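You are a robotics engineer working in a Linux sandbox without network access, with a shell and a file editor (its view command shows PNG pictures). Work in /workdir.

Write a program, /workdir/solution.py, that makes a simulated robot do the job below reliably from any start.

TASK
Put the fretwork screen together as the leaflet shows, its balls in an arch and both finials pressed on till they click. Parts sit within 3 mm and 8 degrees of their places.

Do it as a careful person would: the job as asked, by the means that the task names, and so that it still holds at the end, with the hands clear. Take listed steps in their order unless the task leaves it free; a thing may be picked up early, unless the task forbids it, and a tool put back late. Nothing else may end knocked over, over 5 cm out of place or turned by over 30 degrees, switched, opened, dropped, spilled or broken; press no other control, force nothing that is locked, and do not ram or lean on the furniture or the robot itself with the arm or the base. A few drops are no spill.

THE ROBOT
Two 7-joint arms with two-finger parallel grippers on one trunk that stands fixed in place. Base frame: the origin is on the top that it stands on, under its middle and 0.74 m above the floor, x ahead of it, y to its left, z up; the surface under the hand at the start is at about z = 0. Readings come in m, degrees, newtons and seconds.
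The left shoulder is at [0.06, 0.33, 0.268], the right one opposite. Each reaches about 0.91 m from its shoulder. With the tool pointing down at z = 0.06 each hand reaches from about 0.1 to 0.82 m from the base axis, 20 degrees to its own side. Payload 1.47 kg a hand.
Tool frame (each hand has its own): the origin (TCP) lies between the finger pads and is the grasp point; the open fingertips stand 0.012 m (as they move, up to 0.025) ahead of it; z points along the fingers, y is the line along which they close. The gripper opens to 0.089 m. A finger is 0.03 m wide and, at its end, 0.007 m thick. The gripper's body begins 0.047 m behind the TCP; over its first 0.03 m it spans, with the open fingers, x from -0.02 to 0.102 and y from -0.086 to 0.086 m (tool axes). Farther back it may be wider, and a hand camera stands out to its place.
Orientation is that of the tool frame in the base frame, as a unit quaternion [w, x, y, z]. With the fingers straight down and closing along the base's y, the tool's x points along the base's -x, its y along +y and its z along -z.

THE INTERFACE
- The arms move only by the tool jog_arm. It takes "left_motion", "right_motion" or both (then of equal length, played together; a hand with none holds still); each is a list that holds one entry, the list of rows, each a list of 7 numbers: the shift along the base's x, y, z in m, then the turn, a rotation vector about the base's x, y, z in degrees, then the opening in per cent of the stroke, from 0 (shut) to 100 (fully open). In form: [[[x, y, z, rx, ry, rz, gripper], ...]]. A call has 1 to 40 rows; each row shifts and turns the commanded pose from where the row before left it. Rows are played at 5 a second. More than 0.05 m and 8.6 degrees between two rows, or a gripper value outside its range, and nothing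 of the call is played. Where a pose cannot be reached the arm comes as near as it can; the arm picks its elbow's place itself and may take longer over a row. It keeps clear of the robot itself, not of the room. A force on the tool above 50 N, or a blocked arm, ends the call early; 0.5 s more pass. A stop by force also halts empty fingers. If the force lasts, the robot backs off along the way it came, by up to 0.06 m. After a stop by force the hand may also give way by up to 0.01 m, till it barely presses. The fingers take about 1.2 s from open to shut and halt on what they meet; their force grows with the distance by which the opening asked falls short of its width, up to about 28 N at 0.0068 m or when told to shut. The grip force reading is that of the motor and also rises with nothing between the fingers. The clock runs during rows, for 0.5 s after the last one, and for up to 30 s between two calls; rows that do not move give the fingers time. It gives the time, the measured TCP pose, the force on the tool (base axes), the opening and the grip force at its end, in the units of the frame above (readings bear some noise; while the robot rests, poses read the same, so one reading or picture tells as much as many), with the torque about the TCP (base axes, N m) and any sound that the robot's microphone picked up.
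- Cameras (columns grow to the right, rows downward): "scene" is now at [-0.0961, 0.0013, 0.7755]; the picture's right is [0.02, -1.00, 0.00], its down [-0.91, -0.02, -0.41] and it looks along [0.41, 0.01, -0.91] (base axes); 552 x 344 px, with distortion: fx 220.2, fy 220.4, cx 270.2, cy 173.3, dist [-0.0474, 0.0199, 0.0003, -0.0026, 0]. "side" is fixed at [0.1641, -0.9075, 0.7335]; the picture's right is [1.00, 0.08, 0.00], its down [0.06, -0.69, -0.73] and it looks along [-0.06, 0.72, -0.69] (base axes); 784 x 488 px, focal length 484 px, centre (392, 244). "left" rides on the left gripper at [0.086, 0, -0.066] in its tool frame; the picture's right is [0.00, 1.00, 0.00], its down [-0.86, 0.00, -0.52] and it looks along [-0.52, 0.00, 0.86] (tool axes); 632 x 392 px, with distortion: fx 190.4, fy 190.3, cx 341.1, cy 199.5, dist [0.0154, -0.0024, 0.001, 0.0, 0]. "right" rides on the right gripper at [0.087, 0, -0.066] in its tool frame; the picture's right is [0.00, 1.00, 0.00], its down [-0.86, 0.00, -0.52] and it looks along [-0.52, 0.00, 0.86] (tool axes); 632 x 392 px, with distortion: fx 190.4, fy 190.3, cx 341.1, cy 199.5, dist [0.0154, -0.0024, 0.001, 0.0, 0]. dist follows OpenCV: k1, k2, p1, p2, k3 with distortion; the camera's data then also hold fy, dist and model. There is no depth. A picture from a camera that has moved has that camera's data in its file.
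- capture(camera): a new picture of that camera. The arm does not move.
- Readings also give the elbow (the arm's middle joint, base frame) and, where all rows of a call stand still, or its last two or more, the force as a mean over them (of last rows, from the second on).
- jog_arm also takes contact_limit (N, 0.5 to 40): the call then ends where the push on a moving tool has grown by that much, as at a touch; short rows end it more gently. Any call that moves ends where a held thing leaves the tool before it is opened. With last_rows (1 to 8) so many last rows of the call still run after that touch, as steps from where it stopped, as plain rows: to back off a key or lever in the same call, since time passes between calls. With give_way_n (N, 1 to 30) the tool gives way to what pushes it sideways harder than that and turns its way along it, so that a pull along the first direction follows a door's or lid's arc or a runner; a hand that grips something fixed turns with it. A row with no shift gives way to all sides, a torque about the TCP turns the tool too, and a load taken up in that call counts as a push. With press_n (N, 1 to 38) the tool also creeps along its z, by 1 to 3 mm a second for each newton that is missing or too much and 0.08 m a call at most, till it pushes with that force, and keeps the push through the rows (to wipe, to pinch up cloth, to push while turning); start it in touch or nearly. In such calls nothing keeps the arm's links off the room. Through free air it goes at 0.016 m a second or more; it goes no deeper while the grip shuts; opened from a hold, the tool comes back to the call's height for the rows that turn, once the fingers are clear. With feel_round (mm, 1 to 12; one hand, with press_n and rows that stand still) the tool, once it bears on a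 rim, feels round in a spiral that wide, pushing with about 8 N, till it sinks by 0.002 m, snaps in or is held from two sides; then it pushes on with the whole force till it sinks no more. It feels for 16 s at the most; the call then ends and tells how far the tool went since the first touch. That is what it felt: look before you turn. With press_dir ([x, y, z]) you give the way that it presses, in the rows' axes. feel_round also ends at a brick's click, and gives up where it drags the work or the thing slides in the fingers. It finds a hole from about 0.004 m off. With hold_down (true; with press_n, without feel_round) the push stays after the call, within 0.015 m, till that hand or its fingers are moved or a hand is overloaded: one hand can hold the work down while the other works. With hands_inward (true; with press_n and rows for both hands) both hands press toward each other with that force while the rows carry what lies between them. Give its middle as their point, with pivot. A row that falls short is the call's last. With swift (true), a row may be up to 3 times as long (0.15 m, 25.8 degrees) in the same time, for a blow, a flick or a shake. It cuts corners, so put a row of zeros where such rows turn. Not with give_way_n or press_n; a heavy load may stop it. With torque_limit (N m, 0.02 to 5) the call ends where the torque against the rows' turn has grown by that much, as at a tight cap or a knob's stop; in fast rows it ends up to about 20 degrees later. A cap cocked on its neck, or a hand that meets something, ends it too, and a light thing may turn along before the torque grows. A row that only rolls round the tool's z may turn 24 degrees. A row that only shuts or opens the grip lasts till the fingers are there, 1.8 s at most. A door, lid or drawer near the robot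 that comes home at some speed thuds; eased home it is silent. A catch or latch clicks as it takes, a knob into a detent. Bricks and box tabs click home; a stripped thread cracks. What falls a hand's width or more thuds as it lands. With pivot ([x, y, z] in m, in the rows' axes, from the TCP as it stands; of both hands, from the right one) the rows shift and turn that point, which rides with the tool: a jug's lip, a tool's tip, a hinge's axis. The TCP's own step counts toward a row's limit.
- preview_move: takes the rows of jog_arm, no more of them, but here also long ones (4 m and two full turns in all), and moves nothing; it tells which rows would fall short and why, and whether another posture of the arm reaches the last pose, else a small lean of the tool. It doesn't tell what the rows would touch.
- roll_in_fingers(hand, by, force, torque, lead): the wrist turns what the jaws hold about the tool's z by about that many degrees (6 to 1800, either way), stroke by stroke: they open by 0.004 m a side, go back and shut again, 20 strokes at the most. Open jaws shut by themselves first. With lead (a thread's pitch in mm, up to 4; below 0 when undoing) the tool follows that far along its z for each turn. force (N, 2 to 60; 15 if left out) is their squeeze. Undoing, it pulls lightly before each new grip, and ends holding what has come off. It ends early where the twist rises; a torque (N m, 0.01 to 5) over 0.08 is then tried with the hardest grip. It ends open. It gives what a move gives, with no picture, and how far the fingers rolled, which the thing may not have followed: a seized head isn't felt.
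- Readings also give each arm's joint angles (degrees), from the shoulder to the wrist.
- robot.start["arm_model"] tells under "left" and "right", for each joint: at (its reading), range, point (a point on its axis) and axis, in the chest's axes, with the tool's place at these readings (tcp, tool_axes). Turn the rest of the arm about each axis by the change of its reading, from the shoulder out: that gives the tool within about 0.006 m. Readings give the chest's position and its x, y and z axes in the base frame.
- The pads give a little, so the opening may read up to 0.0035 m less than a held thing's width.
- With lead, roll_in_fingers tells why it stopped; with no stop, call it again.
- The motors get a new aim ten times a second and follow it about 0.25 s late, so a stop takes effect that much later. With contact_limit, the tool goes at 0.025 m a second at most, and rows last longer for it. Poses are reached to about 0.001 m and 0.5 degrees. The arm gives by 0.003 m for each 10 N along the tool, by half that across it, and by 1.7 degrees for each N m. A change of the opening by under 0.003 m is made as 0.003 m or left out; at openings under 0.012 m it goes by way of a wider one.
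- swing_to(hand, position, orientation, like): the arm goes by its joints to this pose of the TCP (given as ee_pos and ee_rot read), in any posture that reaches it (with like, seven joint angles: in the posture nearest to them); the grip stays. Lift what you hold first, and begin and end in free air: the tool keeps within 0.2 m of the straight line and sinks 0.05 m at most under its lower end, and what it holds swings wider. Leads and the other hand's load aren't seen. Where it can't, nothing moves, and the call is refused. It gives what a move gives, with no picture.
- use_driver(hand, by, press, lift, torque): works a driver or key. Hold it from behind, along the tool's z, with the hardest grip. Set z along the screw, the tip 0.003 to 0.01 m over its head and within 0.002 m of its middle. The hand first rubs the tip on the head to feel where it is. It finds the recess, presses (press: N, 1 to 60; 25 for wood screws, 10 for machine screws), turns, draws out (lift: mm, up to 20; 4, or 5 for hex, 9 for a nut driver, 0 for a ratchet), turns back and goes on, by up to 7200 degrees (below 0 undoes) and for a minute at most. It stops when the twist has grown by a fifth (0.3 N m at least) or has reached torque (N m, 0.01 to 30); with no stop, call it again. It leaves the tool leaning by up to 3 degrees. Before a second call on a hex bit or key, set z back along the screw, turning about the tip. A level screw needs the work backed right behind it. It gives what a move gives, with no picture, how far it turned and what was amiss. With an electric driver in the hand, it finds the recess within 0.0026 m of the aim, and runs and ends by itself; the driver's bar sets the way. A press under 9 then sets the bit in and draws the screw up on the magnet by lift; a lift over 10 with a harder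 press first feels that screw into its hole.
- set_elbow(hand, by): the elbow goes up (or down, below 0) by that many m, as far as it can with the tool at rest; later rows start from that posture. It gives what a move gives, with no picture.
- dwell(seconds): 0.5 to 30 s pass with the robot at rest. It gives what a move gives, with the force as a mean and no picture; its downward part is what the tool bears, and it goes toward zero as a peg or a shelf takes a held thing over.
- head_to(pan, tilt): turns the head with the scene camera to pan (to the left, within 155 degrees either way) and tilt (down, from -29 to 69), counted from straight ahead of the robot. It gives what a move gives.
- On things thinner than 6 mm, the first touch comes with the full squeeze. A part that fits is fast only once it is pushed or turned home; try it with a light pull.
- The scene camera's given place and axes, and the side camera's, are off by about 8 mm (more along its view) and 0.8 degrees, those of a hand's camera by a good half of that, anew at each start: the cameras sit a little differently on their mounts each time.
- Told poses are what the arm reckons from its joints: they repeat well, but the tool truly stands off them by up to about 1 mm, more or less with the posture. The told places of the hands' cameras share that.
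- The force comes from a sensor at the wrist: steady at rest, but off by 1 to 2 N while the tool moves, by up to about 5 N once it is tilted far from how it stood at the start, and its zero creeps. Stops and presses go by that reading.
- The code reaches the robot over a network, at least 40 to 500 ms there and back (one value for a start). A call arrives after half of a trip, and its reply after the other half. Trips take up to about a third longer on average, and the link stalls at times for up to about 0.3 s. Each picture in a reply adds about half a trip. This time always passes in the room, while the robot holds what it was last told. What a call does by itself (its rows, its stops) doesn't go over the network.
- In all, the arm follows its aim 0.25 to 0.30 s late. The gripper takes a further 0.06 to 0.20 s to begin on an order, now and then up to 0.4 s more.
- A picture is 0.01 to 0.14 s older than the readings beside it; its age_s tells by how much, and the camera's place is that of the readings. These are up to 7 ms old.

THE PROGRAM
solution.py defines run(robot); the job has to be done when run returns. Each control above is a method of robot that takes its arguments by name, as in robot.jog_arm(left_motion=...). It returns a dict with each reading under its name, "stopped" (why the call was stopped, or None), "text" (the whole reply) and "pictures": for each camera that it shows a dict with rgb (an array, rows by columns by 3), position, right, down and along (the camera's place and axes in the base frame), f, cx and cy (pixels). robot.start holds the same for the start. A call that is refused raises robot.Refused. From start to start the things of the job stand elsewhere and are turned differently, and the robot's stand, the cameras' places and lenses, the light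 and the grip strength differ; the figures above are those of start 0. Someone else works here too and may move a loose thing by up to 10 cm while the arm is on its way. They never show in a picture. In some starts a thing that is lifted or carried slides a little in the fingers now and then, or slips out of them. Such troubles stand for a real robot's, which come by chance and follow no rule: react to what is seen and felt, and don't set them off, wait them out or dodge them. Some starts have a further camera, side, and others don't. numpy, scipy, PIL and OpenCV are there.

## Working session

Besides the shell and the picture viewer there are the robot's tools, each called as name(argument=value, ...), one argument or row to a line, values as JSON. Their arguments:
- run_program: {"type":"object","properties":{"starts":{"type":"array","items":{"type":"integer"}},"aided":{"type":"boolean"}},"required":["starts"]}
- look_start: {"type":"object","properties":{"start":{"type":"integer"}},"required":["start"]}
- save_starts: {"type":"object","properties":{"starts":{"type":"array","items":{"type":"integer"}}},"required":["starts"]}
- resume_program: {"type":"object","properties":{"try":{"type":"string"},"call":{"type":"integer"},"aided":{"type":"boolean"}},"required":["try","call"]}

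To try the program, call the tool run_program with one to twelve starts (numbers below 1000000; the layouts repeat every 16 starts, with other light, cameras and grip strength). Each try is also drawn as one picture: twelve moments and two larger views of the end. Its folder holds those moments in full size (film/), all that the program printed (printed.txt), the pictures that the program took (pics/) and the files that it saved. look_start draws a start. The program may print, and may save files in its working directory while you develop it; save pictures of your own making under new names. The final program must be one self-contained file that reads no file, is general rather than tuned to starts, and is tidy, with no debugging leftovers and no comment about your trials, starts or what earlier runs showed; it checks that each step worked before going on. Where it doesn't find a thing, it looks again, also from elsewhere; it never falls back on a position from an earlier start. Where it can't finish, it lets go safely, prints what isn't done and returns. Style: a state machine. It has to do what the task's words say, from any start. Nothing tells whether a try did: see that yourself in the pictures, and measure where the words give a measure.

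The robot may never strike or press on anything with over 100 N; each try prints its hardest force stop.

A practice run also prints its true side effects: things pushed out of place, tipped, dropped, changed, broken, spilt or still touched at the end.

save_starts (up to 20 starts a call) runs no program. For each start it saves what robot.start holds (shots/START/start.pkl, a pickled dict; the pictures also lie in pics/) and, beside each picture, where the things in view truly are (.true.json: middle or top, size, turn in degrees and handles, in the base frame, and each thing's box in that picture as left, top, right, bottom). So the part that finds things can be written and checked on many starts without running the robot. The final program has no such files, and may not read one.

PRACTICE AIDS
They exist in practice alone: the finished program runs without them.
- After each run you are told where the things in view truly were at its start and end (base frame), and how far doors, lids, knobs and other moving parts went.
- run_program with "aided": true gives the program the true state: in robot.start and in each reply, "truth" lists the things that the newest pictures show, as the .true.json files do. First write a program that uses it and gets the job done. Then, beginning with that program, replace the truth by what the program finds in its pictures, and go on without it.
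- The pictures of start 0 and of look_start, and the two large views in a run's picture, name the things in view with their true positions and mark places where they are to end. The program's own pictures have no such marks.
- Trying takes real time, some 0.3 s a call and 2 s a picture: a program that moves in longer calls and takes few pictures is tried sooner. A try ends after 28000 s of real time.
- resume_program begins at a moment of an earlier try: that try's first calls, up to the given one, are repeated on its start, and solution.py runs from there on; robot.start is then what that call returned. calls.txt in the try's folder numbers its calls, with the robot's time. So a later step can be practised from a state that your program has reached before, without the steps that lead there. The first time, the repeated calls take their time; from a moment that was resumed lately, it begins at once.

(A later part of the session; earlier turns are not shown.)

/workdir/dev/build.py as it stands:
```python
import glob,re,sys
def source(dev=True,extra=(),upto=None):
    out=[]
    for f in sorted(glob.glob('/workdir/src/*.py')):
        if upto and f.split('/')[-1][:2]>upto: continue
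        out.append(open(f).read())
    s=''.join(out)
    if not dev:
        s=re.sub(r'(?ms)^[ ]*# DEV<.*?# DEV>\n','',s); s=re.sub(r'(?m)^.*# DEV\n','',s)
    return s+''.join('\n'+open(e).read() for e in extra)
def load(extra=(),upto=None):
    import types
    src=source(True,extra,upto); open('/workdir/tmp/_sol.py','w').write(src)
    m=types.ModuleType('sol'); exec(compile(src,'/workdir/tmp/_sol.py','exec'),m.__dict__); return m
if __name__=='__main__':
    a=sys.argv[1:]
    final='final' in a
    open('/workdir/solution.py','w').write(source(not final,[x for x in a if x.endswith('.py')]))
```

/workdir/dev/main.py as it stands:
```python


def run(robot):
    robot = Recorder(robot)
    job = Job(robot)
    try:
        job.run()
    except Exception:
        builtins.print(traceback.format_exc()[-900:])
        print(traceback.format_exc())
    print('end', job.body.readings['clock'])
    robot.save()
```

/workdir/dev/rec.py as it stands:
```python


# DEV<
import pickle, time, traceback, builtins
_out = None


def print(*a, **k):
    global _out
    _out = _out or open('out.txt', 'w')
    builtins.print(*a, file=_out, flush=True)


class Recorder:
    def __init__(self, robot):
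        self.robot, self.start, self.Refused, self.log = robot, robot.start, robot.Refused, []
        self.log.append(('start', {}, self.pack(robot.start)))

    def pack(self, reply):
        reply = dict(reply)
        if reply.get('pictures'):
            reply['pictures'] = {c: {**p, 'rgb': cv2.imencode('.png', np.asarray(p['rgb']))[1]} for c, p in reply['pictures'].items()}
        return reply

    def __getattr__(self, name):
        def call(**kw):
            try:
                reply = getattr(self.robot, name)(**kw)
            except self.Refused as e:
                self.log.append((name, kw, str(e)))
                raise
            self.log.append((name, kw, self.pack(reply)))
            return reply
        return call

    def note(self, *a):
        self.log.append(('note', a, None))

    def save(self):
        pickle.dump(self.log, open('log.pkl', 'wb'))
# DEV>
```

run_program(
  starts=[0,3,5,8],
  aided=true,
)

```text
start 0: the program ran to its end; ended at 165 s after 78 calls; force stops 0; side effects: fw ball0 is still touched; picture: runs/018_start0/film.png
truly, at the start (base frame, m): low spindle middle [0.205, 0.377, 0.086], turned -82.0 degrees; maple ball middle [0.11, -0.024, 0.016], turned -161.0 degrees; middle spindle middle [0.189, 0.496, 0.086], turned -82.0 degrees; maple ball middle [0.128, -0.219, 0.016], turned -135.0 degrees; high spindle middle [0.213, 0.317, 0.086], turned -82.0 degrees; maple ball middle [0.219, -0.42, 0.028], turned -123.0 degrees; middle spindle middle [0.197, 0.436, 0.086], turned -82.0 degrees; maple ball middle [0.36, -0.559, 0.017], turned -100.0 degrees; low spindle middle [0.276, 0.416, 0.086], turned -82.0 degrees; maple ball middle [0.132, -0.528, 0.016], turned 92.0 degrees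; end post middle [0.266, 0.491, 0.095], turned -82.0 degrees; end post middle [0.285, 0.342, 0.095], turned -82.0 degrees; top rail middle [0.327, -0.015, 0.009], turned 85.0 degrees; acorn finial middle [0.242, -0.533, 0.012], turned 28.0 degrees; acorn finial middle [0.323, -0.312, 0.012], turned 139.0 degrees; leaflet middle [0.484, -0.329, 0.133], turned -89.0 degrees
truly, at the end (base frame, m): low spindle middle [0.205, 0.377, 0.086], turned -82.0 degrees; maple ball middle [0.411, -0.041, 0.037], turned -55.0 degrees; middle spindle middle [0.189, 0.496, 0.086], turned -82.0 degrees; maple ball middle [0.128, -0.219, 0.016], turned -135.0 degrees; high spindle middle [0.213, 0.317, 0.086], turned -82.0 degrees; maple ball middle [0.219, -0.42, 0.028], turned -123.0 degrees; middle spindle middle [0.197, 0.436, 0.086], turned -82.0 degrees; maple ball middle [0.36, -0.559, 0.017], turned -100.0 degrees; low spindle middle [0.276, 0.416, 0.086], turned -82.0 degrees; maple ball middle [0.132, -0.528, 0.016], turned 92.0 degrees; end post middle [0.266, 0.491, 0.095], turned -82.0 degrees; end post middle [0.285, 0.342, 0.095], turned -82.0 degrees; top rail middle [0.327, -0.015, 0.009], turned 85.0 degrees; acorn finial middle [0.242, -0.533, 0.012], turned 28.0 degrees; acorn finial middle [0.323, -0.312, 0.012], turned 139.0 degrees; bottom rail middle [0.19, 0.0, 0.013], turned -90.0 degrees
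, line 2130, in run
    job.run()
    ~~~~~~~^^
  File "solution.py", line 1797, in run
    state = state()
  File "solution.py", line 2032, in put_aside
    set_down(hand, goal)
    ~~~~~~~~^^^^^^^^^^^^
  File "solution.py", line 1723, in set_down
    tool, drop = line_up(hand, goal, locate)
                 ~~~~~~~^^^^^^^^^^^^^^^^^^^^
  File "solution.py", line 1709, in line_up
    measure_hold(hand, view)
    ~~~~~~~~~~~~^^^^^^^^^^^^
  File "solution.py", line 1690, in measure_hold
    print(f'   hold {part.kind} q{first:.2f} {"SLID" * (first != fit.quality)} q{fit.quality:.2f} n{fit.seen} gap {hand.gap:.4f} moved {1000 * (apply(fit.T, Z * PINCHES[part.kind].height) - pivot).round(4)} turned {turn_between(hand.hold, fit.T).round(1)}')  # DEV
                                              ~~~~~~~^~~~~~~~~~~~~~~~~~~~~~~~
TypeError: can't multiply sequence by non-int of type 'numpy.bool'

start 3: the program ran to its end; ended at 141 s after 75 calls; force stops 0; side effects: fw spindle2 is still touched; picture: runs/018_start3/film.png
truly, at the start (base frame, m): low spindle middle [0.185, 0.254, 0.086], turned -83.0 degrees; maple ball middle [0.122, -0.249, 0.016], turned -165.0 degrees; middle spindle middle [0.171, 0.374, 0.086], turned -83.0 degrees; maple ball middle [0.246, -0.493, 0.028], turned 59.0 degrees; high spindle middle [0.192, 0.195, 0.086], turned -83.0 degrees; maple ball middle [0.256, -0.324, 0.028], turned -31.0 degrees; middle spindle middle [0.178, 0.314, 0.086], turned -83.0 degrees; maple ball middle [0.328, -0.436, 0.016], turned 79.0 degrees; low spindle middle [0.256, 0.293, 0.086], turned -83.0 degrees; maple ball middle [0.242, -0.577, 0.016], turned -156.0 degrees; end post middle [0.247, 0.367, 0.095], turned -83.0 degrees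; end post middle [0.264, 0.219, 0.095], turned -83.0 degrees; top rail middle [0.26, -0.038, 0.009], turned -95.0 degrees; acorn finial middle [0.114, -0.416, 0.012], turned 86.0 degrees; acorn finial middle [0.13, -0.522, 0.012], turned 110.0 degrees; bottom rail middle [0.19, -0.05, 0.013], turned -90.0 degrees
truly, at the end (base frame, m): low spindle middle [0.185, 0.254, 0.086], turned -83.0 degrees; maple ball middle [0.122, -0.249, 0.016], turned -165.0 degrees; middle spindle middle [0.171, 0.374, 0.086], turned -83.0 degrees; maple ball middle [0.246, -0.493, 0.028], turned 59.0 degrees; high spindle middle [0.19, -0.051, 0.166], turned -55.0 degrees; maple ball middle [0.256, -0.324, 0.028], turned -31.0 degrees; middle spindle middle [0.178, 0.314, 0.086], turned -83.0 degrees; maple ball middle [0.328, -0.436, 0.016], turned 79.0 degrees; low spindle middle [0.256, 0.293, 0.086], turned -83.0 degrees; maple ball middle [0.242, -0.577, 0.016], turned -156.0 degrees; end post middle [0.247, 0.367, 0.095], turned -83.0 degrees; end post middle [0.264, 0.219, 0.095], turned -83.0 degrees; top rail middle [0.26, -0.038, 0.009], turned -95.0 degrees; acorn finial middle [0.114, -0.416, 0.012], turned 86.0 degrees; acorn finial middle [0.13, -0.522, 0.012], turned 110.0 degrees; bottom rail middle [0.19, -0.05, 0.013], turned -90.0 degrees
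state = state()
  File "solution.py", line 1987, in place
    set_down(self.hand, self.goal_at(self.hand, self.seat), self.locate)
    ~~~~~~~~^^^^^^^^^^^^^^^^^^^^^^^^^^^^^^^^^^^^^^^^^^^^^^^^^^^^^^^^^^^^
  File "solution.py", line 1723, in set_down
    tool, drop = line_up(hand, goal, locate)
                 ~~~~~~~^^^^^^^^^^^^^^^^^^^^
  File "solution.py", line 1709, in line_up
    measure_hold(hand, view)
    ~~~~~~~~~~~~^^^^^^^^^^^^
  File "solution.py", line 1690, in measure_hold
    print(f'   hold {part.kind} q{first:.2f} {"SLID" * (first != fit.quality)} q{fit.quality:.2f} n{fit.seen} gap {hand.gap:.4f} moved {1000 * (apply(fit.T, Z * PINCHES[part.kind].height) - pivot).round(4)} turned {turn_between(hand.hold, fit.T).round(1)}')  # DEV
                                              ~~~~~~~^~~~~~~~~~~~~~~~~~~~~~~~
TypeError: can't multiply sequence by non-int of type 'numpy.bool'

start 5: the program ran to its end; ended at 147 s after 82 calls; force stops 0; side effects: fw ball0 is still touched; picture: runs/018_start5/film.png
truly, at the start (base frame, m): low spindle middle [0.249, 0.218, 0.086], turned -101.0 degrees; maple ball middle [0.201, -0.366, 0.02], turned 179.0 degrees; middle spindle middle [0.272, 0.336, 0.086], turned -101.0 degrees; maple ball middle [0.339, -0.418, 0.016], turned 123.0 degrees; high spindle middle [0.238, 0.159, 0.086], turned -101.0 degrees; maple ball middle [0.185, -0.658, 0.016], turned 168.0 degrees; middle spindle middle [0.26, 0.277, 0.086], turned -101.0 degrees; maple ball middle [0.342, -0.482, 0.016], turned 55.0 degrees; low spindle middle [0.328, 0.233, 0.086], turned -101.0 degrees; maple ball middle [0.105, -0.635, 0.016], turned -60.0 degrees; end post middle [0.342, 0.307, 0.095], turned -101.0 degrees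; end post middle [0.314, 0.16, 0.095], turned -101.0 degrees; top rail middle [0.297, -0.111, 0.009], turned -91.0 degrees; acorn finial middle [0.271, -0.671, 0.012], turned -121.0 degrees; acorn finial middle [0.137, -0.551, 0.012], turned 11.0 degrees; peg board middle [0.23, -0.51, 0.011], turned -90.0 degrees
truly, at the end (base frame, m): low spindle middle [0.249, 0.218, 0.086], turned -101.0 degrees; maple ball middle [0.348, -0.338, 0.039], turned -161.0 degrees; middle spindle middle [0.272, 0.336, 0.086], turned -101.0 degrees; maple ball middle [0.339, -0.418, 0.016], turned 123.0 degrees; high spindle middle [0.238, 0.159, 0.086], turned -101.0 degrees; maple ball middle [0.185, -0.659, 0.016], turned 168.0 degrees; middle spindle middle [0.26, 0.277, 0.086], turned -101.0 degrees; maple ball middle [0.342, -0.482, 0.016], turned 55.0 degrees; low spindle middle [0.328, 0.233, 0.086], turned -101.0 degrees; maple ball middle [0.105, -0.635, 0.016], turned -60.0 degrees; end post middle [0.342, 0.307, 0.095], turned -101.0 degrees; end post middle [0.314, 0.16, 0.095], turned -101.0 degrees; top rail middle [0.297, -0.111, 0.009], turned -91.0 degrees; acorn finial middle [0.271, -0.671, 0.012], turned -121.0 degrees; acorn finial middle [0.137, -0.551, 0.012], turned 11.0 degrees; leaflet middle [0.502, -0.429, 0.133], turned -93.0 degrees
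, line 2130, in run
    job.run()
    ~~~~~~~^^
  File "solution.py", line 1797, in run
    state = state()
  File "solution.py", line 2032, in put_aside
    set_down(hand, goal)
    ~~~~~~~~^^^^^^^^^^^^
  File "solution.py", line 1723, in set_down
    tool, drop = line_up(hand, goal, locate)
                 ~~~~~~~^^^^^^^^^^^^^^^^^^^^
  File "solution.py", line 1709, in line_up
    measure_hold(hand, view)
    ~~~~~~~~~~~~^^^^^^^^^^^^
  File "solution.py", line 1690, in measure_hold
    print(f'   hold {part.kind} q{first:.2f} {"SLID" * (first != fit.quality)} q{fit.quality:.2f} n{fit.seen} gap {hand.gap:.4f} moved {1000 * (apply(fit.T, Z * PINCHES[part.kind].height) - pivot).round(4)} turned {turn_between(hand.hold, fit.T).round(1)}')  # DEV
                                              ~~~~~~~^~~~~~~~~~~~~~~~~~~~~~~~
TypeError: can't multiply sequence by non-int of type 'numpy.bool'

start 8: the program ran to its end; ended at 158 s after 81 calls; force stops 0; side effects: fw finial1 is still touched; picture: runs/018_start8/film.png
truly, at the start (base frame, m): low spindle middle [0.231, 0.421, 0.086], turned -63.0 degrees; maple ball middle [0.095, 0.075, 0.016], turned -137.0 degrees; middle spindle middle [0.177, 0.528, 0.086], turned -63.0 degrees; maple ball middle [0.234, -0.195, 0.028], turned 166.0 degrees; high spindle middle [0.258, 0.367, 0.086], turned -63.0 degrees; maple ball middle [0.168, -0.361, 0.017], turned -106.0 degrees; middle spindle middle [0.204, 0.474, 0.086], turned -63.0 degrees; maple ball middle [0.116, -0.249, 0.016], turned -89.0 degrees; low spindle middle [0.284, 0.481, 0.086], turned -63.0 degrees; maple ball middle [0.227, -0.489, 0.016], turned 139.0 degrees; end post middle [0.25, 0.548, 0.095], turned -63.0 degrees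; end post middle [0.318, 0.415, 0.095], turned -63.0 degrees; top rail middle [0.426, 0.148, 0.009], turned 40.0 degrees; acorn finial middle [0.315, -0.411, 0.024], turned 103.0 degrees; acorn finial middle [0.097, -0.128, 0.012], turned -53.0 degrees; leaflet middle [0.486, -0.24, 0.133], turned -96.0 degrees
truly, at the end (base frame, m): low spindle middle [0.231, 0.421, 0.086], turned -63.0 degrees; maple ball middle [0.095, 0.075, 0.016], turned -137.0 degrees; middle spindle middle [0.177, 0.528, 0.086], turned -63.0 degrees; maple ball middle [0.234, -0.195, 0.028], turned 166.0 degrees; high spindle middle [0.258, 0.367, 0.086], turned -63.0 degrees; maple ball middle [0.168, -0.361, 0.017], turned -106.0 degrees; middle spindle middle [0.204, 0.474, 0.086], turned -63.0 degrees; maple ball middle [0.116, -0.249, 0.016], turned -89.0 degrees; low spindle middle [0.284, 0.481, 0.086], turned -63.0 degrees; maple ball middle [0.227, -0.489, 0.016], turned 139.0 degrees; end post middle [0.25, 0.548, 0.095], turned -63.0 degrees; end post middle [0.318, 0.415, 0.095], turned -63.0 degrees; top rail middle [0.426, 0.148, 0.009], turned 40.0 degrees; acorn finial middle [0.315, -0.411, 0.024], turned 103.0 degrees; acorn finial middle [0.31, -0.061, 0.032], turned -47.0 degrees; bottom rail middle [0.19, 0.05, 0.013], turned -90.0 degrees
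, line 2130, in run
    job.run()
    ~~~~~~~^^
  File "solution.py", line 1797, in run
    state = state()
  File "solution.py", line 2032, in put_aside
    set_down(hand, goal)
    ~~~~~~~~^^^^^^^^^^^^
  File "solution.py", line 1723, in set_down
    tool, drop = line_up(hand, goal, locate)
                 ~~~~~~~^^^^^^^^^^^^^^^^^^^^
  File "solution.py", line 1709, in line_up
    measure_hold(hand, view)
    ~~~~~~~~~~~~^^^^^^^^^^^^
  File "solution.py", line 1690, in measure_hold
    print(f'   hold {part.kind} q{first:.2f} {"SLID" * (first != fit.quality)} q{fit.quality:.2f} n{fit.seen} gap {hand.gap:.4f} moved {1000 * (apply(fit.T, Z * PINCHES[part.kind].height) - pivot).round(4)} turned {turn_between(hand.hold, fit.T).round(1)}')  # DEV
                                              ~~~~~~~^~~~~~~~~~~~~~~~~~~~~~~~
TypeError: can't multiply sequence by non-int of type 'numpy.bool'
```

```bash
cd /workdir && sed -i 's/{"SLID" \* (first != fit.quality)}/{"SLID" * bool(first != fit.quality)}/' src/70_handling.py && sed -i 's/builtins.print(traceback.format_exc()\[-900:\])/builtins.print("CRASH", traceback.format_exc()[-80:])/' dev/main.py && python3 dev/build.py dev/rec.py dev/main.py; python3 -m pyflakes solution.py 2>&1 | head; grep -v 'File\|\^\^\|upright\|small' runs/018_start3/out.txt | head -30 | cut -c1-200;  grep -v 'File\|\^\^\|upright\|small' runs/018_start0/out.txt | sed -n '10,24p' | cut -c1-200
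```

```text
python3.13: No module named pyflakes
== orient None clock 0.0 cpu 0 call 0
== survey None clock 13.4 cpu 2 call 8
   calibrated right q0.95 [ 0.1906 -0.0516  0.    ] 90.04
   calibrated left q0.96 [ 0.1887 -0.0504 -0.    ] 89.90
   block 1.00 q0.66 [0.215 0.288]
   block -2.00 q0.00 [0.04  0.116]
   top rail 1.39 q0.83 [ 0.26 -0.04]
   top rail 0.59 q0.41 [ 0.188 -0.055]
   board 1.17 q0.78 [ 0.23  -0.411]
   board 0.57 q0.42 [ 0.222 -0.046]
== choose None clock 91.6 cpu 36 call 63
== fetch ('high spindle', 0.0) clock 91.6 cpu 44 call 63
   take high spindle left style (0, 0) cost 48 opening 0.034 yaw -45 q [ 21. -67.  20. 165.  18.  82. -19.]
   sight high spindle q0.79 n136 moved [ 0.3  0.2 -0.2] turned [ 0.2 -0.   0.7]
   sight high spindle q0.80 n276 moved [-0.6  0.6 -0.1] turned [-0.2 -0.2  0. ]
== place ('high spindle', 0.0) clock 136.6 cpu 44 call 72
   set high spindle cost 0 drop 0.000 tool z [ 0. -0. -1.] x [ 0.97 -0.26  0.  ] q [  1. -30.  62. 130.  29.  68.  32.]
Traceback (most recent call last):
TypeError: can't multiply sequence by non-int of type 'numpy.bool'

end 140.4
   board 0.49 q0.07 [ 0.318 -0.766]
== choose None clock 103.1 cpu 36 call 63
== fetch None clock 137.7 cpu 40 call 65
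   take ball right style (30, 1) cost 112 opening 0.057 yaw 15 q [  4.   2.  58. 142.  22.  58.  32.]
   sight ball q0.86 n79 moved [0.6 0.7 0.5] turned [-0.4  0.6  0.2]
   sight ball q0.81 n130 moved [ 0.5 -0.1  0.1] turned [ 0.7 -1.9 -0. ]
== put_aside None clock 157.5 cpu 40 call 75
   aside ball [ 0.112 -0.024  0.001] -> [ 0.41  -0.04   0.001]
   set ball cost 0 drop 0.000 tool z [ 0.25 -0.43 -0.87] x [-0.43  0.75 -0.5 ] q [  6.  34.  51. 118. -57.  71. -30.]
Traceback (most recent call last):
```

run_program(
  starts=[0,3,5,8],
  aided=true,
)

```text
start 0: the program ran to its end; ended at 1162 s after 680 calls; force stops 0; side effects: none; picture: runs/019_start0/film.png
truly, at the start (base frame, m): low spindle middle [0.205, 0.377, 0.086], turned -82.0 degrees; maple ball middle [0.11, -0.024, 0.016], turned -161.0 degrees; middle spindle middle [0.189, 0.496, 0.086], turned -82.0 degrees; maple ball middle [0.128, -0.219, 0.016], turned -135.0 degrees; high spindle middle [0.213, 0.317, 0.086], turned -82.0 degrees; maple ball middle [0.219, -0.42, 0.028], turned -123.0 degrees; middle spindle middle [0.197, 0.436, 0.086], turned -82.0 degrees; maple ball middle [0.36, -0.559, 0.017], turned -100.0 degrees; low spindle middle [0.276, 0.416, 0.086], turned -82.0 degrees; maple ball middle [0.132, -0.528, 0.016], turned 92.0 degrees; end post middle [0.266, 0.491, 0.095], turned -82.0 degrees; end post middle [0.285, 0.342, 0.095], turned -82.0 degrees; top rail middle [0.327, -0.015, 0.009], turned 85.0 degrees; acorn finial middle [0.242, -0.533, 0.012], turned 28.0 degrees; acorn finial middle [0.323, -0.312, 0.012], turned 139.0 degrees; leaflet middle [0.484, -0.329, 0.133], turned -89.0 degrees
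truly, at the end (base frame, m): low spindle middle [0.191, -0.1, 0.086], turned -114.0 degrees; maple ball middle [0.191, 0.05, 0.094], turned -131.0 degrees; middle spindle middle [0.191, 0.05, 0.086], turned 57.0 degrees; maple ball middle [0.298, 0.264, 0.017], turned 35.0 degrees; high spindle middle [0.19, 0.0, 0.086], turned -124.0 degrees; maple ball middle [0.219, -0.42, 0.028], turned -123.0 degrees; middle spindle middle [0.191, -0.05, 0.086], turned -147.0 degrees; maple ball middle [0.19, 0.0, 0.12], turned 80.0 degrees; low spindle middle [0.191, 0.1, 0.086], turned 81.0 degrees; maple ball middle [0.132, -0.528, 0.016], turned 92.0 degrees; end post middle [0.191, 0.156, 0.095], turned 90.0 degrees; end post middle [0.191, -0.154, 0.095], turned -180.0 degrees; top rail middle [0.327, -0.015, 0.009], turned 85.0 degrees; acorn finial middle [0.242, -0.533, 0.012], turned 28.0 degrees; acorn finial middle [0.323, -0.312, 0.012], turned 139.0 degrees

start 3: the program ran to its end; ended at 352 s after 250 calls; force stops 0; side effects: none; picture: runs/019_start3/film.png
truly, at the start (base frame, m): low spindle middle [0.185, 0.254, 0.086], turned -83.0 degrees; maple ball middle [0.122, -0.249, 0.016], turned -165.0 degrees; middle spindle middle [0.171, 0.374, 0.086], turned -83.0 degrees; maple ball middle [0.246, -0.493, 0.028], turned 59.0 degrees; high spindle middle [0.192, 0.195, 0.086], turned -83.0 degrees; maple ball middle [0.256, -0.324, 0.028], turned -31.0 degrees; middle spindle middle [0.178, 0.314, 0.086], turned -83.0 degrees; maple ball middle [0.328, -0.436, 0.016], turned 79.0 degrees; low spindle middle [0.256, 0.293, 0.086], turned -83.0 degrees; maple ball middle [0.242, -0.577, 0.016], turned -156.0 degrees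; end post middle [0.247, 0.367, 0.095], turned -83.0 degrees; end post middle [0.264, 0.219, 0.095], turned -83.0 degrees; top rail middle [0.26, -0.038, 0.009], turned -95.0 degrees; acorn finial middle [0.114, -0.416, 0.012], turned 86.0 degrees; acorn finial middle [0.13, -0.522, 0.012], turned 110.0 degrees; bottom rail middle [0.19, -0.05, 0.013], turned -90.0 degrees
truly, at the end (base frame, m): low spindle middle [0.503, 0.076, 0.009], turned 44.0 degrees; maple ball middle [0.122, -0.249, 0.016], turned -165.0 degrees; middle spindle middle [0.171, 0.374, 0.086], turned -83.0 degrees; maple ball middle [0.246, -0.493, 0.028], turned 59.0 degrees; high spindle middle [0.189, -0.051, 0.086], turned -54.0 degrees; maple ball middle [0.256, -0.324, 0.028], turned -31.0 degrees; middle spindle middle [0.178, 0.314, 0.086], turned -83.0 degrees; maple ball middle [0.328, -0.436, 0.016], turned 79.0 degrees; low spindle middle [0.256, 0.293, 0.086], turned -83.0 degrees; maple ball middle [0.242, -0.577, 0.016], turned -156.0 degrees; end post middle [0.247, 0.367, 0.095], turned -83.0 degrees; end post middle [0.264, 0.218, 0.095], turned -83.0 degrees; top rail middle [0.26, -0.038, 0.009], turned -95.0 degrees; acorn finial middle [0.114, -0.416, 0.012], turned 86.0 degrees; acorn finial middle [0.13, -0.522, 0.012], turned 110.0 degrees

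start 5: the program ran to its end; ended at 978 s after 562 calls; force stops 0; side effects: none; picture: runs/019_start5/film.png
truly, at the start (base frame, m): low spindle middle [0.249, 0.218, 0.086], turned -101.0 degrees; maple ball middle [0.201, -0.366, 0.02], turned 179.0 degrees; middle spindle middle [0.272, 0.336, 0.086], turned -101.0 degrees; maple ball middle [0.339, -0.418, 0.016], turned 123.0 degrees; high spindle middle [0.238, 0.159, 0.086], turned -101.0 degrees; maple ball middle [0.185, -0.658, 0.016], turned 168.0 degrees; middle spindle middle [0.26, 0.277, 0.086], turned -101.0 degrees; maple ball middle [0.342, -0.482, 0.016], turned 55.0 degrees; low spindle middle [0.328, 0.233, 0.086], turned -101.0 degrees; maple ball middle [0.105, -0.635, 0.016], turned -60.0 degrees; end post middle [0.342, 0.307, 0.095], turned -101.0 degrees; end post middle [0.314, 0.16, 0.095], turned -101.0 degrees; top rail middle [0.297, -0.111, 0.009], turned -91.0 degrees; acorn finial middle [0.271, -0.671, 0.012], turned -121.0 degrees; acorn finial middle [0.137, -0.551, 0.012], turned 11.0 degrees; peg board middle [0.23, -0.51, 0.011], turned -90.0 degrees
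truly, at the end (base frame, m): low spindle middle [0.264, -0.088, 0.009], turned 3.0 degrees; maple ball middle [0.201, -0.366, 0.02], turned 179.0 degrees; middle spindle middle [0.19, -0.099, 0.086], turned -130.0 degrees; maple ball middle [0.339, -0.418, 0.016], turned 123.0 degrees; high spindle middle [0.19, -0.149, 0.086], turned -143.0 degrees; maple ball middle [0.185, -0.658, 0.016], turned 168.0 degrees; middle spindle middle [0.19, -0.199, 0.086], turned -144.0 degrees; maple ball middle [0.342, -0.482, 0.016], turned 55.0 degrees; low spindle middle [0.19, -0.249, 0.086], turned -146.0 degrees; maple ball middle [0.105, -0.635, 0.016], turned -60.0 degrees; end post middle [0.342, 0.307, 0.095], turned -101.0 degrees; end post middle [0.314, 0.16, 0.095], turned -101.0 degrees; top rail middle [0.297, -0.111, 0.009], turned -91.0 degrees; acorn finial middle [0.271, -0.671, 0.012], turned -121.0 degrees; acorn finial middle [0.137, -0.551, 0.012], turned 11.0 degrees

start 8: the program ran to its end; ended at 1520 s after 705 calls; force stops 0; side effects: none; picture: runs/019_start8/film.png
truly, at the start (base frame, m): low spindle middle [0.231, 0.421, 0.086], turned -63.0 degrees; maple ball middle [0.095, 0.075, 0.016], turned -137.0 degrees; middle spindle middle [0.177, 0.528, 0.086], turned -63.0 degrees; maple ball middle [0.234, -0.195, 0.028], turned 166.0 degrees; high spindle middle [0.258, 0.367, 0.086], turned -63.0 degrees; maple ball middle [0.168, -0.361, 0.017], turned -106.0 degrees; middle spindle middle [0.204, 0.474, 0.086], turned -63.0 degrees; maple ball middle [0.116, -0.249, 0.016], turned -89.0 degrees; low spindle middle [0.284, 0.481, 0.086], turned -63.0 degrees; maple ball middle [0.227, -0.489, 0.016],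 turned 139.0 degrees; end post middle [0.25, 0.548, 0.095], turned -63.0 degrees; end post middle [0.318, 0.415, 0.095], turned -63.0 degrees; top rail middle [0.426, 0.148, 0.009], turned 40.0 degrees; acorn finial middle [0.315, -0.411, 0.024], turned 103.0 degrees; acorn finial middle [0.097, -0.128, 0.012], turned -53.0 degrees; leaflet middle [0.486, -0.24, 0.133], turned -96.0 degrees
truly, at the end (base frame, m): low spindle middle [0.19, -0.049, 0.086], turned -79.0 degrees; maple ball middle [0.19, 0.05, 0.12], turned -107.0 degrees; middle spindle middle [0.19, 0.101, 0.086], turned 148.0 degrees; maple ball middle [0.189, 0.101, 0.094], turned -179.0 degrees; high spindle middle [0.19, 0.05, 0.086], turned -101.0 degrees; maple ball middle [0.117, -0.028, 0.017], turned 28.0 degrees; middle spindle middle [0.189, 0.001, 0.086], turned -169.0 degrees; maple ball middle [0.19, 0.0, 0.094], turned 129.0 degrees; low spindle middle [0.19, 0.15, 0.086], turned 145.0 degrees; maple ball middle [0.189, 0.15, 0.068], turned -139.0 degrees; end post middle [0.19, -0.104, 0.095], turned 180.0 degrees; end post middle [0.19, 0.206, 0.095], turned 0.0 degrees; top rail middle [0.426, 0.148, 0.009], turned 40.0 degrees; acorn finial middle [0.315, -0.411, 0.024], turned 103.0 degrees; acorn finial middle [0.329, -0.101, 0.012], turned -54.0 degrees
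```

```bash
cd /workdir && ls runs | tail -8 && wc -l src/*.py
```

```text
018_start0
018_start3
018_start5
018_start8
019_start0
019_start3
019_start5
019_start8
   166 src/00_head.py
   245 src/10_arm.py
   160 src/20_shapes.py
   227 src/30_vision.py
   151 src/40_find.py
   265 src/50_hand.py
   269 src/60_bench.py
   288 src/70_handling.py
   309 src/80_job.py
  2080 total
```

```bash
cd /workdir && cat src/80_job.py
```

```text
# ----------------------------------------------------------------------------- the job

class Job:
    """The state machine: each state is a method that returns the next one."""
    PATIENCE = 12       # setbacks in a row that end the job
    SWEEPS = ((0.36, 40), (0.12, -40), (0.5, -70), (0.0, 70))

    def __init__(self, robot):
        self.bench = Bench()
        self.body = Body(robot, self.bench)
        self.hand = self.body.hands[0]
        self.part = self.ways = None    # the part in work and the ways to take it
        self.seat = None                # its seat; none if it is only to be moved aside
        self.spots = []                 # places to look at for missing parts
        self.sweeps = list(self.SWEEPS)
        self.setbacks = 0
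        self.refusals = 0               # setbacks with the part that is now in the hand

    def run(self):
        state = self.orient
        while state:
            print(f'== {state.__name__} {self.seat and (self.seat.kind, float(self.seat.place[0, 3]))} clock {self.body.readings["clock"]} cpu {time.process_time():.0f} call {len(self.body.robot.log) - sum(entry[0] == "note" for entry in self.body.robot.log) - 1}')  # DEV
            try:
                state = state()
            except Setback as setback:
                print(f'Setback: {setback}')
                self.setbacks += 1
                state = self.recover if self.setbacks <= self.PATIENCE else self.finish

    def use(self, hand):
        hand.other.rest()
        self.hand = hand
        return hand

    def hands_for(self, point):
        """Both hands, the one on the point's side first."""
        return sorted(self.body.hands, key=lambda hand: abs(hand.arm.shoulder[1] - point[1]))

    def looks(self, hand, viewpoints):
        """Pictures from those of some viewpoints that the hand gets to."""
        views = []
        self.use(hand).grip(STROKE)
        for viewpoint in viewpoints:
            try:
                views.append(hand.look_at(*viewpoint))
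            except Setback as setback:
                print(f'A view is left out: {setback}')
        return views

    # --- getting to know the table

    def note_edges(self, views, margin):
        """Note the walls, with as much of a margin as leaves the arms where they are."""
        spheres = np.vstack([hand.spheres() for hand in self.body.hands])
        self.bench.edges = [(edge, wall, min(margin, -(apply(inverse(edge), spheres[:, :3])[:, 0] + spheres[:, 3]).max() - 0.01))
                            for edge, wall in table_edges(views)]

    def orient(self):
        """Fold the arms out of the way and find the walls, the leaflet and the jig with the head."""
        body, bench = self.body, self.bench
        views = {camera: body.view(camera, body.robot.start['pictures'][camera]) for camera in ('scene', 'left', 'right')}
        self.note_edges([view for camera, view in views.items() if body.whites[camera][0][1] > 300], 0.025)
        for hand in body.hands:
            hand.move(shifted(hand.T, Z * max(0.33 - hand.T[2, 3], 0.01)))
        for hand in sorted(body.hands, key=lambda hand: -hand.T[1, 3] * hand.arm.mirror):
            hand.rest()
        body.call('head_to', pan=0, tilt=66)
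        overview = body.view('scene')
        self.note_edges([overview], 0.025)
        bench.put('leaflet', leaflet_pose([overview]))
        strips = lattice((-0.1, 0.1, 0.01), (-0.03, 0.031, 0.06), 0.01)
        rails = [T for _, T in plank_poses([overview], 'red', SHAPES['top rail'].high, 2)]
        bench.put('bottom rail', max(rails, key=lambda T: colour_map([overview], 'pale', apply(T, strips)).mean()))
        return self.survey

    def calibrate(self, hand):
        """Look at the bottom rail from four sides; that gives its pose and the true place of the hand's camera."""
        shape, side = SHAPES['bottom rail'], -hand.arm.mirror
        top = self.bench.rail.T[:3, 3] + shape.high * Z
        views = self.looks(hand, [(top + X * 0.03, 0.3, -90 * side, 10), (top, 0.31, 180, 25),
                                  (top, 0.31, 90 * side, 25), (top + X * 0.04, 0.3, 0, -10)])
        T = plank_poses(views, 'red', shape.high, 1, near=top, radius=0.032)[0][1]
        for reach, wobble in ((0.012, (3, 0.3)), (0.004, (0.5, 0.1))):
            for view in views:
                view.T, view.wobble = view.told @ hand.correction, np.array(wobble)
            fit = Fit(shape, T, views, (8, 8, 0.3, 0.1, 0.1, 3), reach, mount=(5, 5, 5, 0.6, 0.6, 0.6))
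            T, hand.correction = fit.T, hand.correction @ fit.mount
        print(f'   calibrated {hand.side} q{fit.quality:.2f} {T[:3, 3].round(4)} {yaw_of(T):.2f}')  # DEV
        self.body.robot.note('correction', hand.side, hand.correction)  # DEV
        if len(views) < 3 or fit.quality < 0.7:
            raise Setback('the bottom rail is not clearly seen')
        hand.rail, hand.wobble = T @ flat_pose(0, 0, 0, 180 * (T[1, 0] < 0)), (0.6, 0.1)
        for view in views:
            view.T, view.wobble = view.told @ hand.correction, np.array(hand.wobble)
        self.bench.put('bottom rail', hand.rail)
        self.bench.put('jig', hand.rail)
        return views

    def sweep(self, hand, x, twist, inner):
        """Pictures of the table on one hand's side."""
        side = -hand.arm.mirror
        end = self.bench.edges[1 if side > 0 else 2][0][1, 3]
        stations = np.linspace(self.bench.rail.T[1, 3] + side * inner, end - side * 0.14, 3)
        return self.looks(hand, [(np.array([x, y, 0.02]), 0.34, side * yaw + twist, 8) for y, yaw in zip(stations, (130, 180, -150))])

    def survey(self):
        """Find everything on the table."""
        bench, views = self.bench, []
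        for hand in self.body.hands[::-1]:
            views += self.calibrate(hand) + self.sweep(hand, 0.25, 0, 0.2)
        places = upright_places(views, bench.ground((0.3, 0), 0.9, 0.004), 7, bench.screens())
        if len(places):
            middle = np.median(places, 0) * [1, 1, 0] + 0.085 * Z
            views += self.looks(self.hands_for(middle)[0], [(middle, 0.29, yaw, 35) for yaw in (130, 175, -145)])
        bench.put('leaflet', leaflet_pose(views, bench.of_kind('leaflet')[0].T[:2, 3], (0.045, 0.04), 0.003))
        self.spots = bench.review(views)
        bench.surveyed = True
        self.body.robot.note('surveyed')  # DEV
        return self.choose

    def search(self):
        """Look for missing parts: round the places where they may be, then all over the table."""
        bench = self.bench
        if self.spots:
            spot = self.spots.pop(0) * [1, 1, 0] + 0.03 * Z
            views = self.looks(self.hands_for(spot)[0], [(spot, 0.25, yaw, 25) for yaw in (70, 180, -70)])
            bench.review(views, spot, 0.25)
        else:
            x, twist = self.sweeps.pop(0)
            hands = [self.hand, self.hand.other]
            self.spots = bench.review([view for hand in hands for view in self.sweep(hand, x, twist, 0.08)])
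        if not bench.wanted(*PART_KINDS):
            self.spots = []
        return self.choose

    def lose(self, part, spot):
        """Forget where a part is, and set about finding it."""
        if part in self.bench.things:
            self.bench.things.remove(part)
        if part.seat:
            part.seat.part = None
        self.part, self.spots, self.sweeps = None, [spot], list(self.SWEEPS)

    # --- building

    def goal_at(self, hand, seat):
        poses = [hand.rail @ seat.place @ flat_pose(0, 0, 0, yaw) for yaw in range(0, 360, PINCHES[seat.kind].spin)]
        return Goal(poses, seat.entry, seat.entry - 0.028 if seat.kind == 'ball' else 0.009)

    def assign(self, part, seat):
        """Find a hand that can take a part, and bring it to the seat if there is one."""
        for hand in self.hands_for(part.middle):
            ways = plan(hand, part, seat and self.goal_at(hand, seat))
            if ways:
                self.part, self.seat, self.ways, self.refusals = part, seat, ways, 0
                return self.use(hand)
        return None

    def stays_in_reach(self, part):
        return any(plan(hand, part, extra=self.bench.finished_screen()) for hand in self.hands_for(part.middle))

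    def choose(self):
        """Pick the next seat in the leaflet's order and a part for it.

        Parts that the growing screen would put out of reach are moved aside first."""
        bench, self.part = self.bench, None
        if bench.wanted(*PART_KINDS) and (self.spots or self.sweeps):
            return self.search
        for part in bench.loose('top rail', *SMALL_PARTS):
            if not part.stays_in_reach:
                part.stays_in_reach = True
                if not self.stays_in_reach(part) and self.assign(part, None):
                    return self.fetch
        empty = [seat for seat in bench.seats if seat.part is None]
        empty = [seat for seat in empty if seat.step == empty[0].step]
        parts = sorted(bench.loose(*{seat.kind for seat in empty}),
                       key=lambda part: (part.tilt < 20, np.linalg.norm(part.middle - bench.rail.middle)))
        if not parts:
            return self.finish
        for part in parts:
            seat = max((seat for seat in empty if seat.kind == part.kind),
                       key=lambda seat: (seat.place[2, 3], np.linalg.norm(apply(bench.rail.T, seat.place[:3, 3]) - part.middle)))
            if self.assign(part, seat):
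                return self.fetch
        if any(self.assign(part, None) for part in parts):
            return self.fetch
        self.part = parts[self.setbacks % len(parts)]
        raise Setback(f'there is no room to grip the {self.part.kind}')

    def fetch(self):
        take(self.hand, self.part, self.ways)
        return self.place if self.seat else self.put_aside

    def locate(self, view):
        """The pose that the part is to have, as this close view shows its seat."""
        hand, seat, view = self.hand, self.seat, view.rigid()
        held = hand.part.shape.solids(view.tool @ hand.hold)
        rail = Fit(SHAPES['bottom rail'], hand.rail, [view], (1.5, 1.5, 0.7, 0.2, 0.2, 0.4), 0.004,
                   self.bench.screens([self.bench.rail]) + held)
        print(f'   rail q{rail.quality:.2f} n{rail.seen} moved {1000 * (rail.T - hand.rail)[:3, 3].round(4)} turned {turn_between(hand.rail, rail.T).round(2)}')  # DEV
        self.body.robot.note('fit', 'rail', 'bottom rail', rail.T)  # DEV
        rail = rail.T if rail.quality > 0.4 else hand.rail
        if seat.bearer is None:
            return rail @ seat.place
        bearer, T = seat.bearer.part, rail @ seat.bearer.place
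        fit = Fit(bearer.shape, T, [view], (0.7, 0.7, 0.3, 0.7, 0.7, 0.5), 0.004, self.bench.screens([bearer]) + held, T[:3, 3])
        print(f'   bearer q{fit.quality:.2f} n{fit.seen} tip moved {1000 * (apply(fit.T, 0.157 * Z) - apply(T, 0.157 * Z)).round(4)}')  # DEV
        self.body.robot.note('fit', 'bearer', bearer.kind, fit.T)  # DEV
        tip = apply(fit.T if fit.quality > 0.4 else T, bearer.shape.high * Z)
        return pose(tip - Z * seat.entry, rail[:3, :3])

    def place(self):
        snaps = self.body.snaps
        set_down(self.hand, self.goal_at(self.hand, self.seat), self.locate)
        self.seat.part, self.part.seat = self.part, self.seat
        self.seat.home = self.seat.kind != 'finial' or self.body.snaps > snaps
        return self.check

    def sits(self, seat, views):
        """Whether the views show the seat's part within a few millimetres of its place."""
        part = seat.part
        part.T = spun(self.hand.rail @ seat.place, part.T, part.kind)
        fit = Fit(part.shape, part.T, [view.rigid() for view in views], (1.5, 1.5, 2, 1, 1, 1), 0.004, self.bench.screens([part]))
        print(f'   check {part.kind} q{fit.quality:.2f} n{fit.seen} off {1000 * (apply(fit.T, part.shape.middle) - part.middle).round(4)}')  # DEV
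        self.body.robot.note('fit', 'check', part.kind, fit.T)  # DEV
        return fit.quality > 0.4 and np.linalg.norm(apply(fit.T, part.shape.middle) - part.middle) < 0.005

    def check(self):
        """See that the part sits in its seat; a doubtful picture is followed by others from both sides."""
        seat, hand = self.seat, self.hand
        sides = [(self.part.middle, 0.2, yaw, 50) for yaw in (180, 150, 0, -150)]
        if not self.sits(seat, [hand.look()]) and not any(self.sits(seat, self.looks(hand, [side])) for side in sides):
            self.lose(self.part, self.part.middle)
            raise Setback(f'the {seat.kind} is not in its seat')
        if not seat.home:
            return self.press
        self.setbacks = 0
        return self.choose

    def press(self):
        press_home(self.hand, self.part)
        self.seat.home = True
        return self.check

    def put_aside(self):
        """Set the held part down in the open, or else where it came from, to be taken anew."""
        hand, part, self.seat = self.hand, self.part, None
        space = hand.work_space(PINCHES[part.kind].width)
        standing = part.kind in UPRIGHTS and part.tilt < 20
        goal = Goal([part.T], TENON * standing, 0.009)
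        for T in () if standing else self.bench.free_places(part):
            middle = apply(T, part.shape.middle) * [1, 1, 0]
            spins = range(0, 360, 180 if part.kind in (*UPRIGHTS, 'top rail') else 30)
            option = Goal([flat_pose(*middle, yaw) @ shifted(T, -middle) for yaw in spins], 0, 0.009)
            if followable(hand, ways_to_set(hand, part, hand.hold, option), space, 3)[0] and self.stays_in_reach(Thing(part.kind, T)):
                goal = option
                break
        print('   aside', part.kind, part.T[:3, 3].round(3), '->', goal.poses[0][:3, 3].round(3))  # DEV
        set_down(hand, goal)
        self.setbacks += 0.5
        self.lose(part, part.middle)
        return self.choose

    # --- trouble and the end

    def recover(self):
        """Draw back from a setback and take up the job where that has left it."""
        hand, part = self.hand, self.part
        if hand.attempt is not None:
            hand.failures.append(hand.attempt)
            hand.attempt = None
        if hand.part:
            hand.play([np.zeros(6)] * 4)
            if not has_hold(hand, part):
                hand.part = None
                self.lose(part, apply(hand.T @ hand.hold, part.shape.middle))
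        elif part and not part.seat:
            self.lose(part, part.middle)
        if hand.way_out:
            hand.draw_back()
        elif self.setbacks > 1:
            hand.back_off()
        if not self.bench.surveyed:
            return self.orient
        if hand.part:
            self.refusals += 1
            return self.place if self.seat and self.refusals < 3 else self.put_aside
        return self.check if self.part else self.choose

    def finish(self):
        """Let go safely, take the hands away and tell what is not done."""
        for hand in (self.hand, self.hand.other):
            try:
                hand.draw_back()
                if hand.part:
                    hand.jog(shifted(hand.T, -Z * hand.T[2, 3]), pace=0.005, contact_limit=3)
                    hand.way_out, hand.part = (backed(hand.T, STANDOFF), hand.gap + LET_GO), None
                    hand.draw_back()
                hand.rest()
            except Setback as setback:
                print(f'Setback: {setback}')
        undone = [f'{seat.kind} {"pressed home" if seat.part else "set in"}' for seat in self.bench.seats if not (seat.part and seat.home)]
        print(f'Not done: {", ".join(undone)}.' if undone else 'The screen is together.')


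def run(robot):
    Job(robot).run()
```

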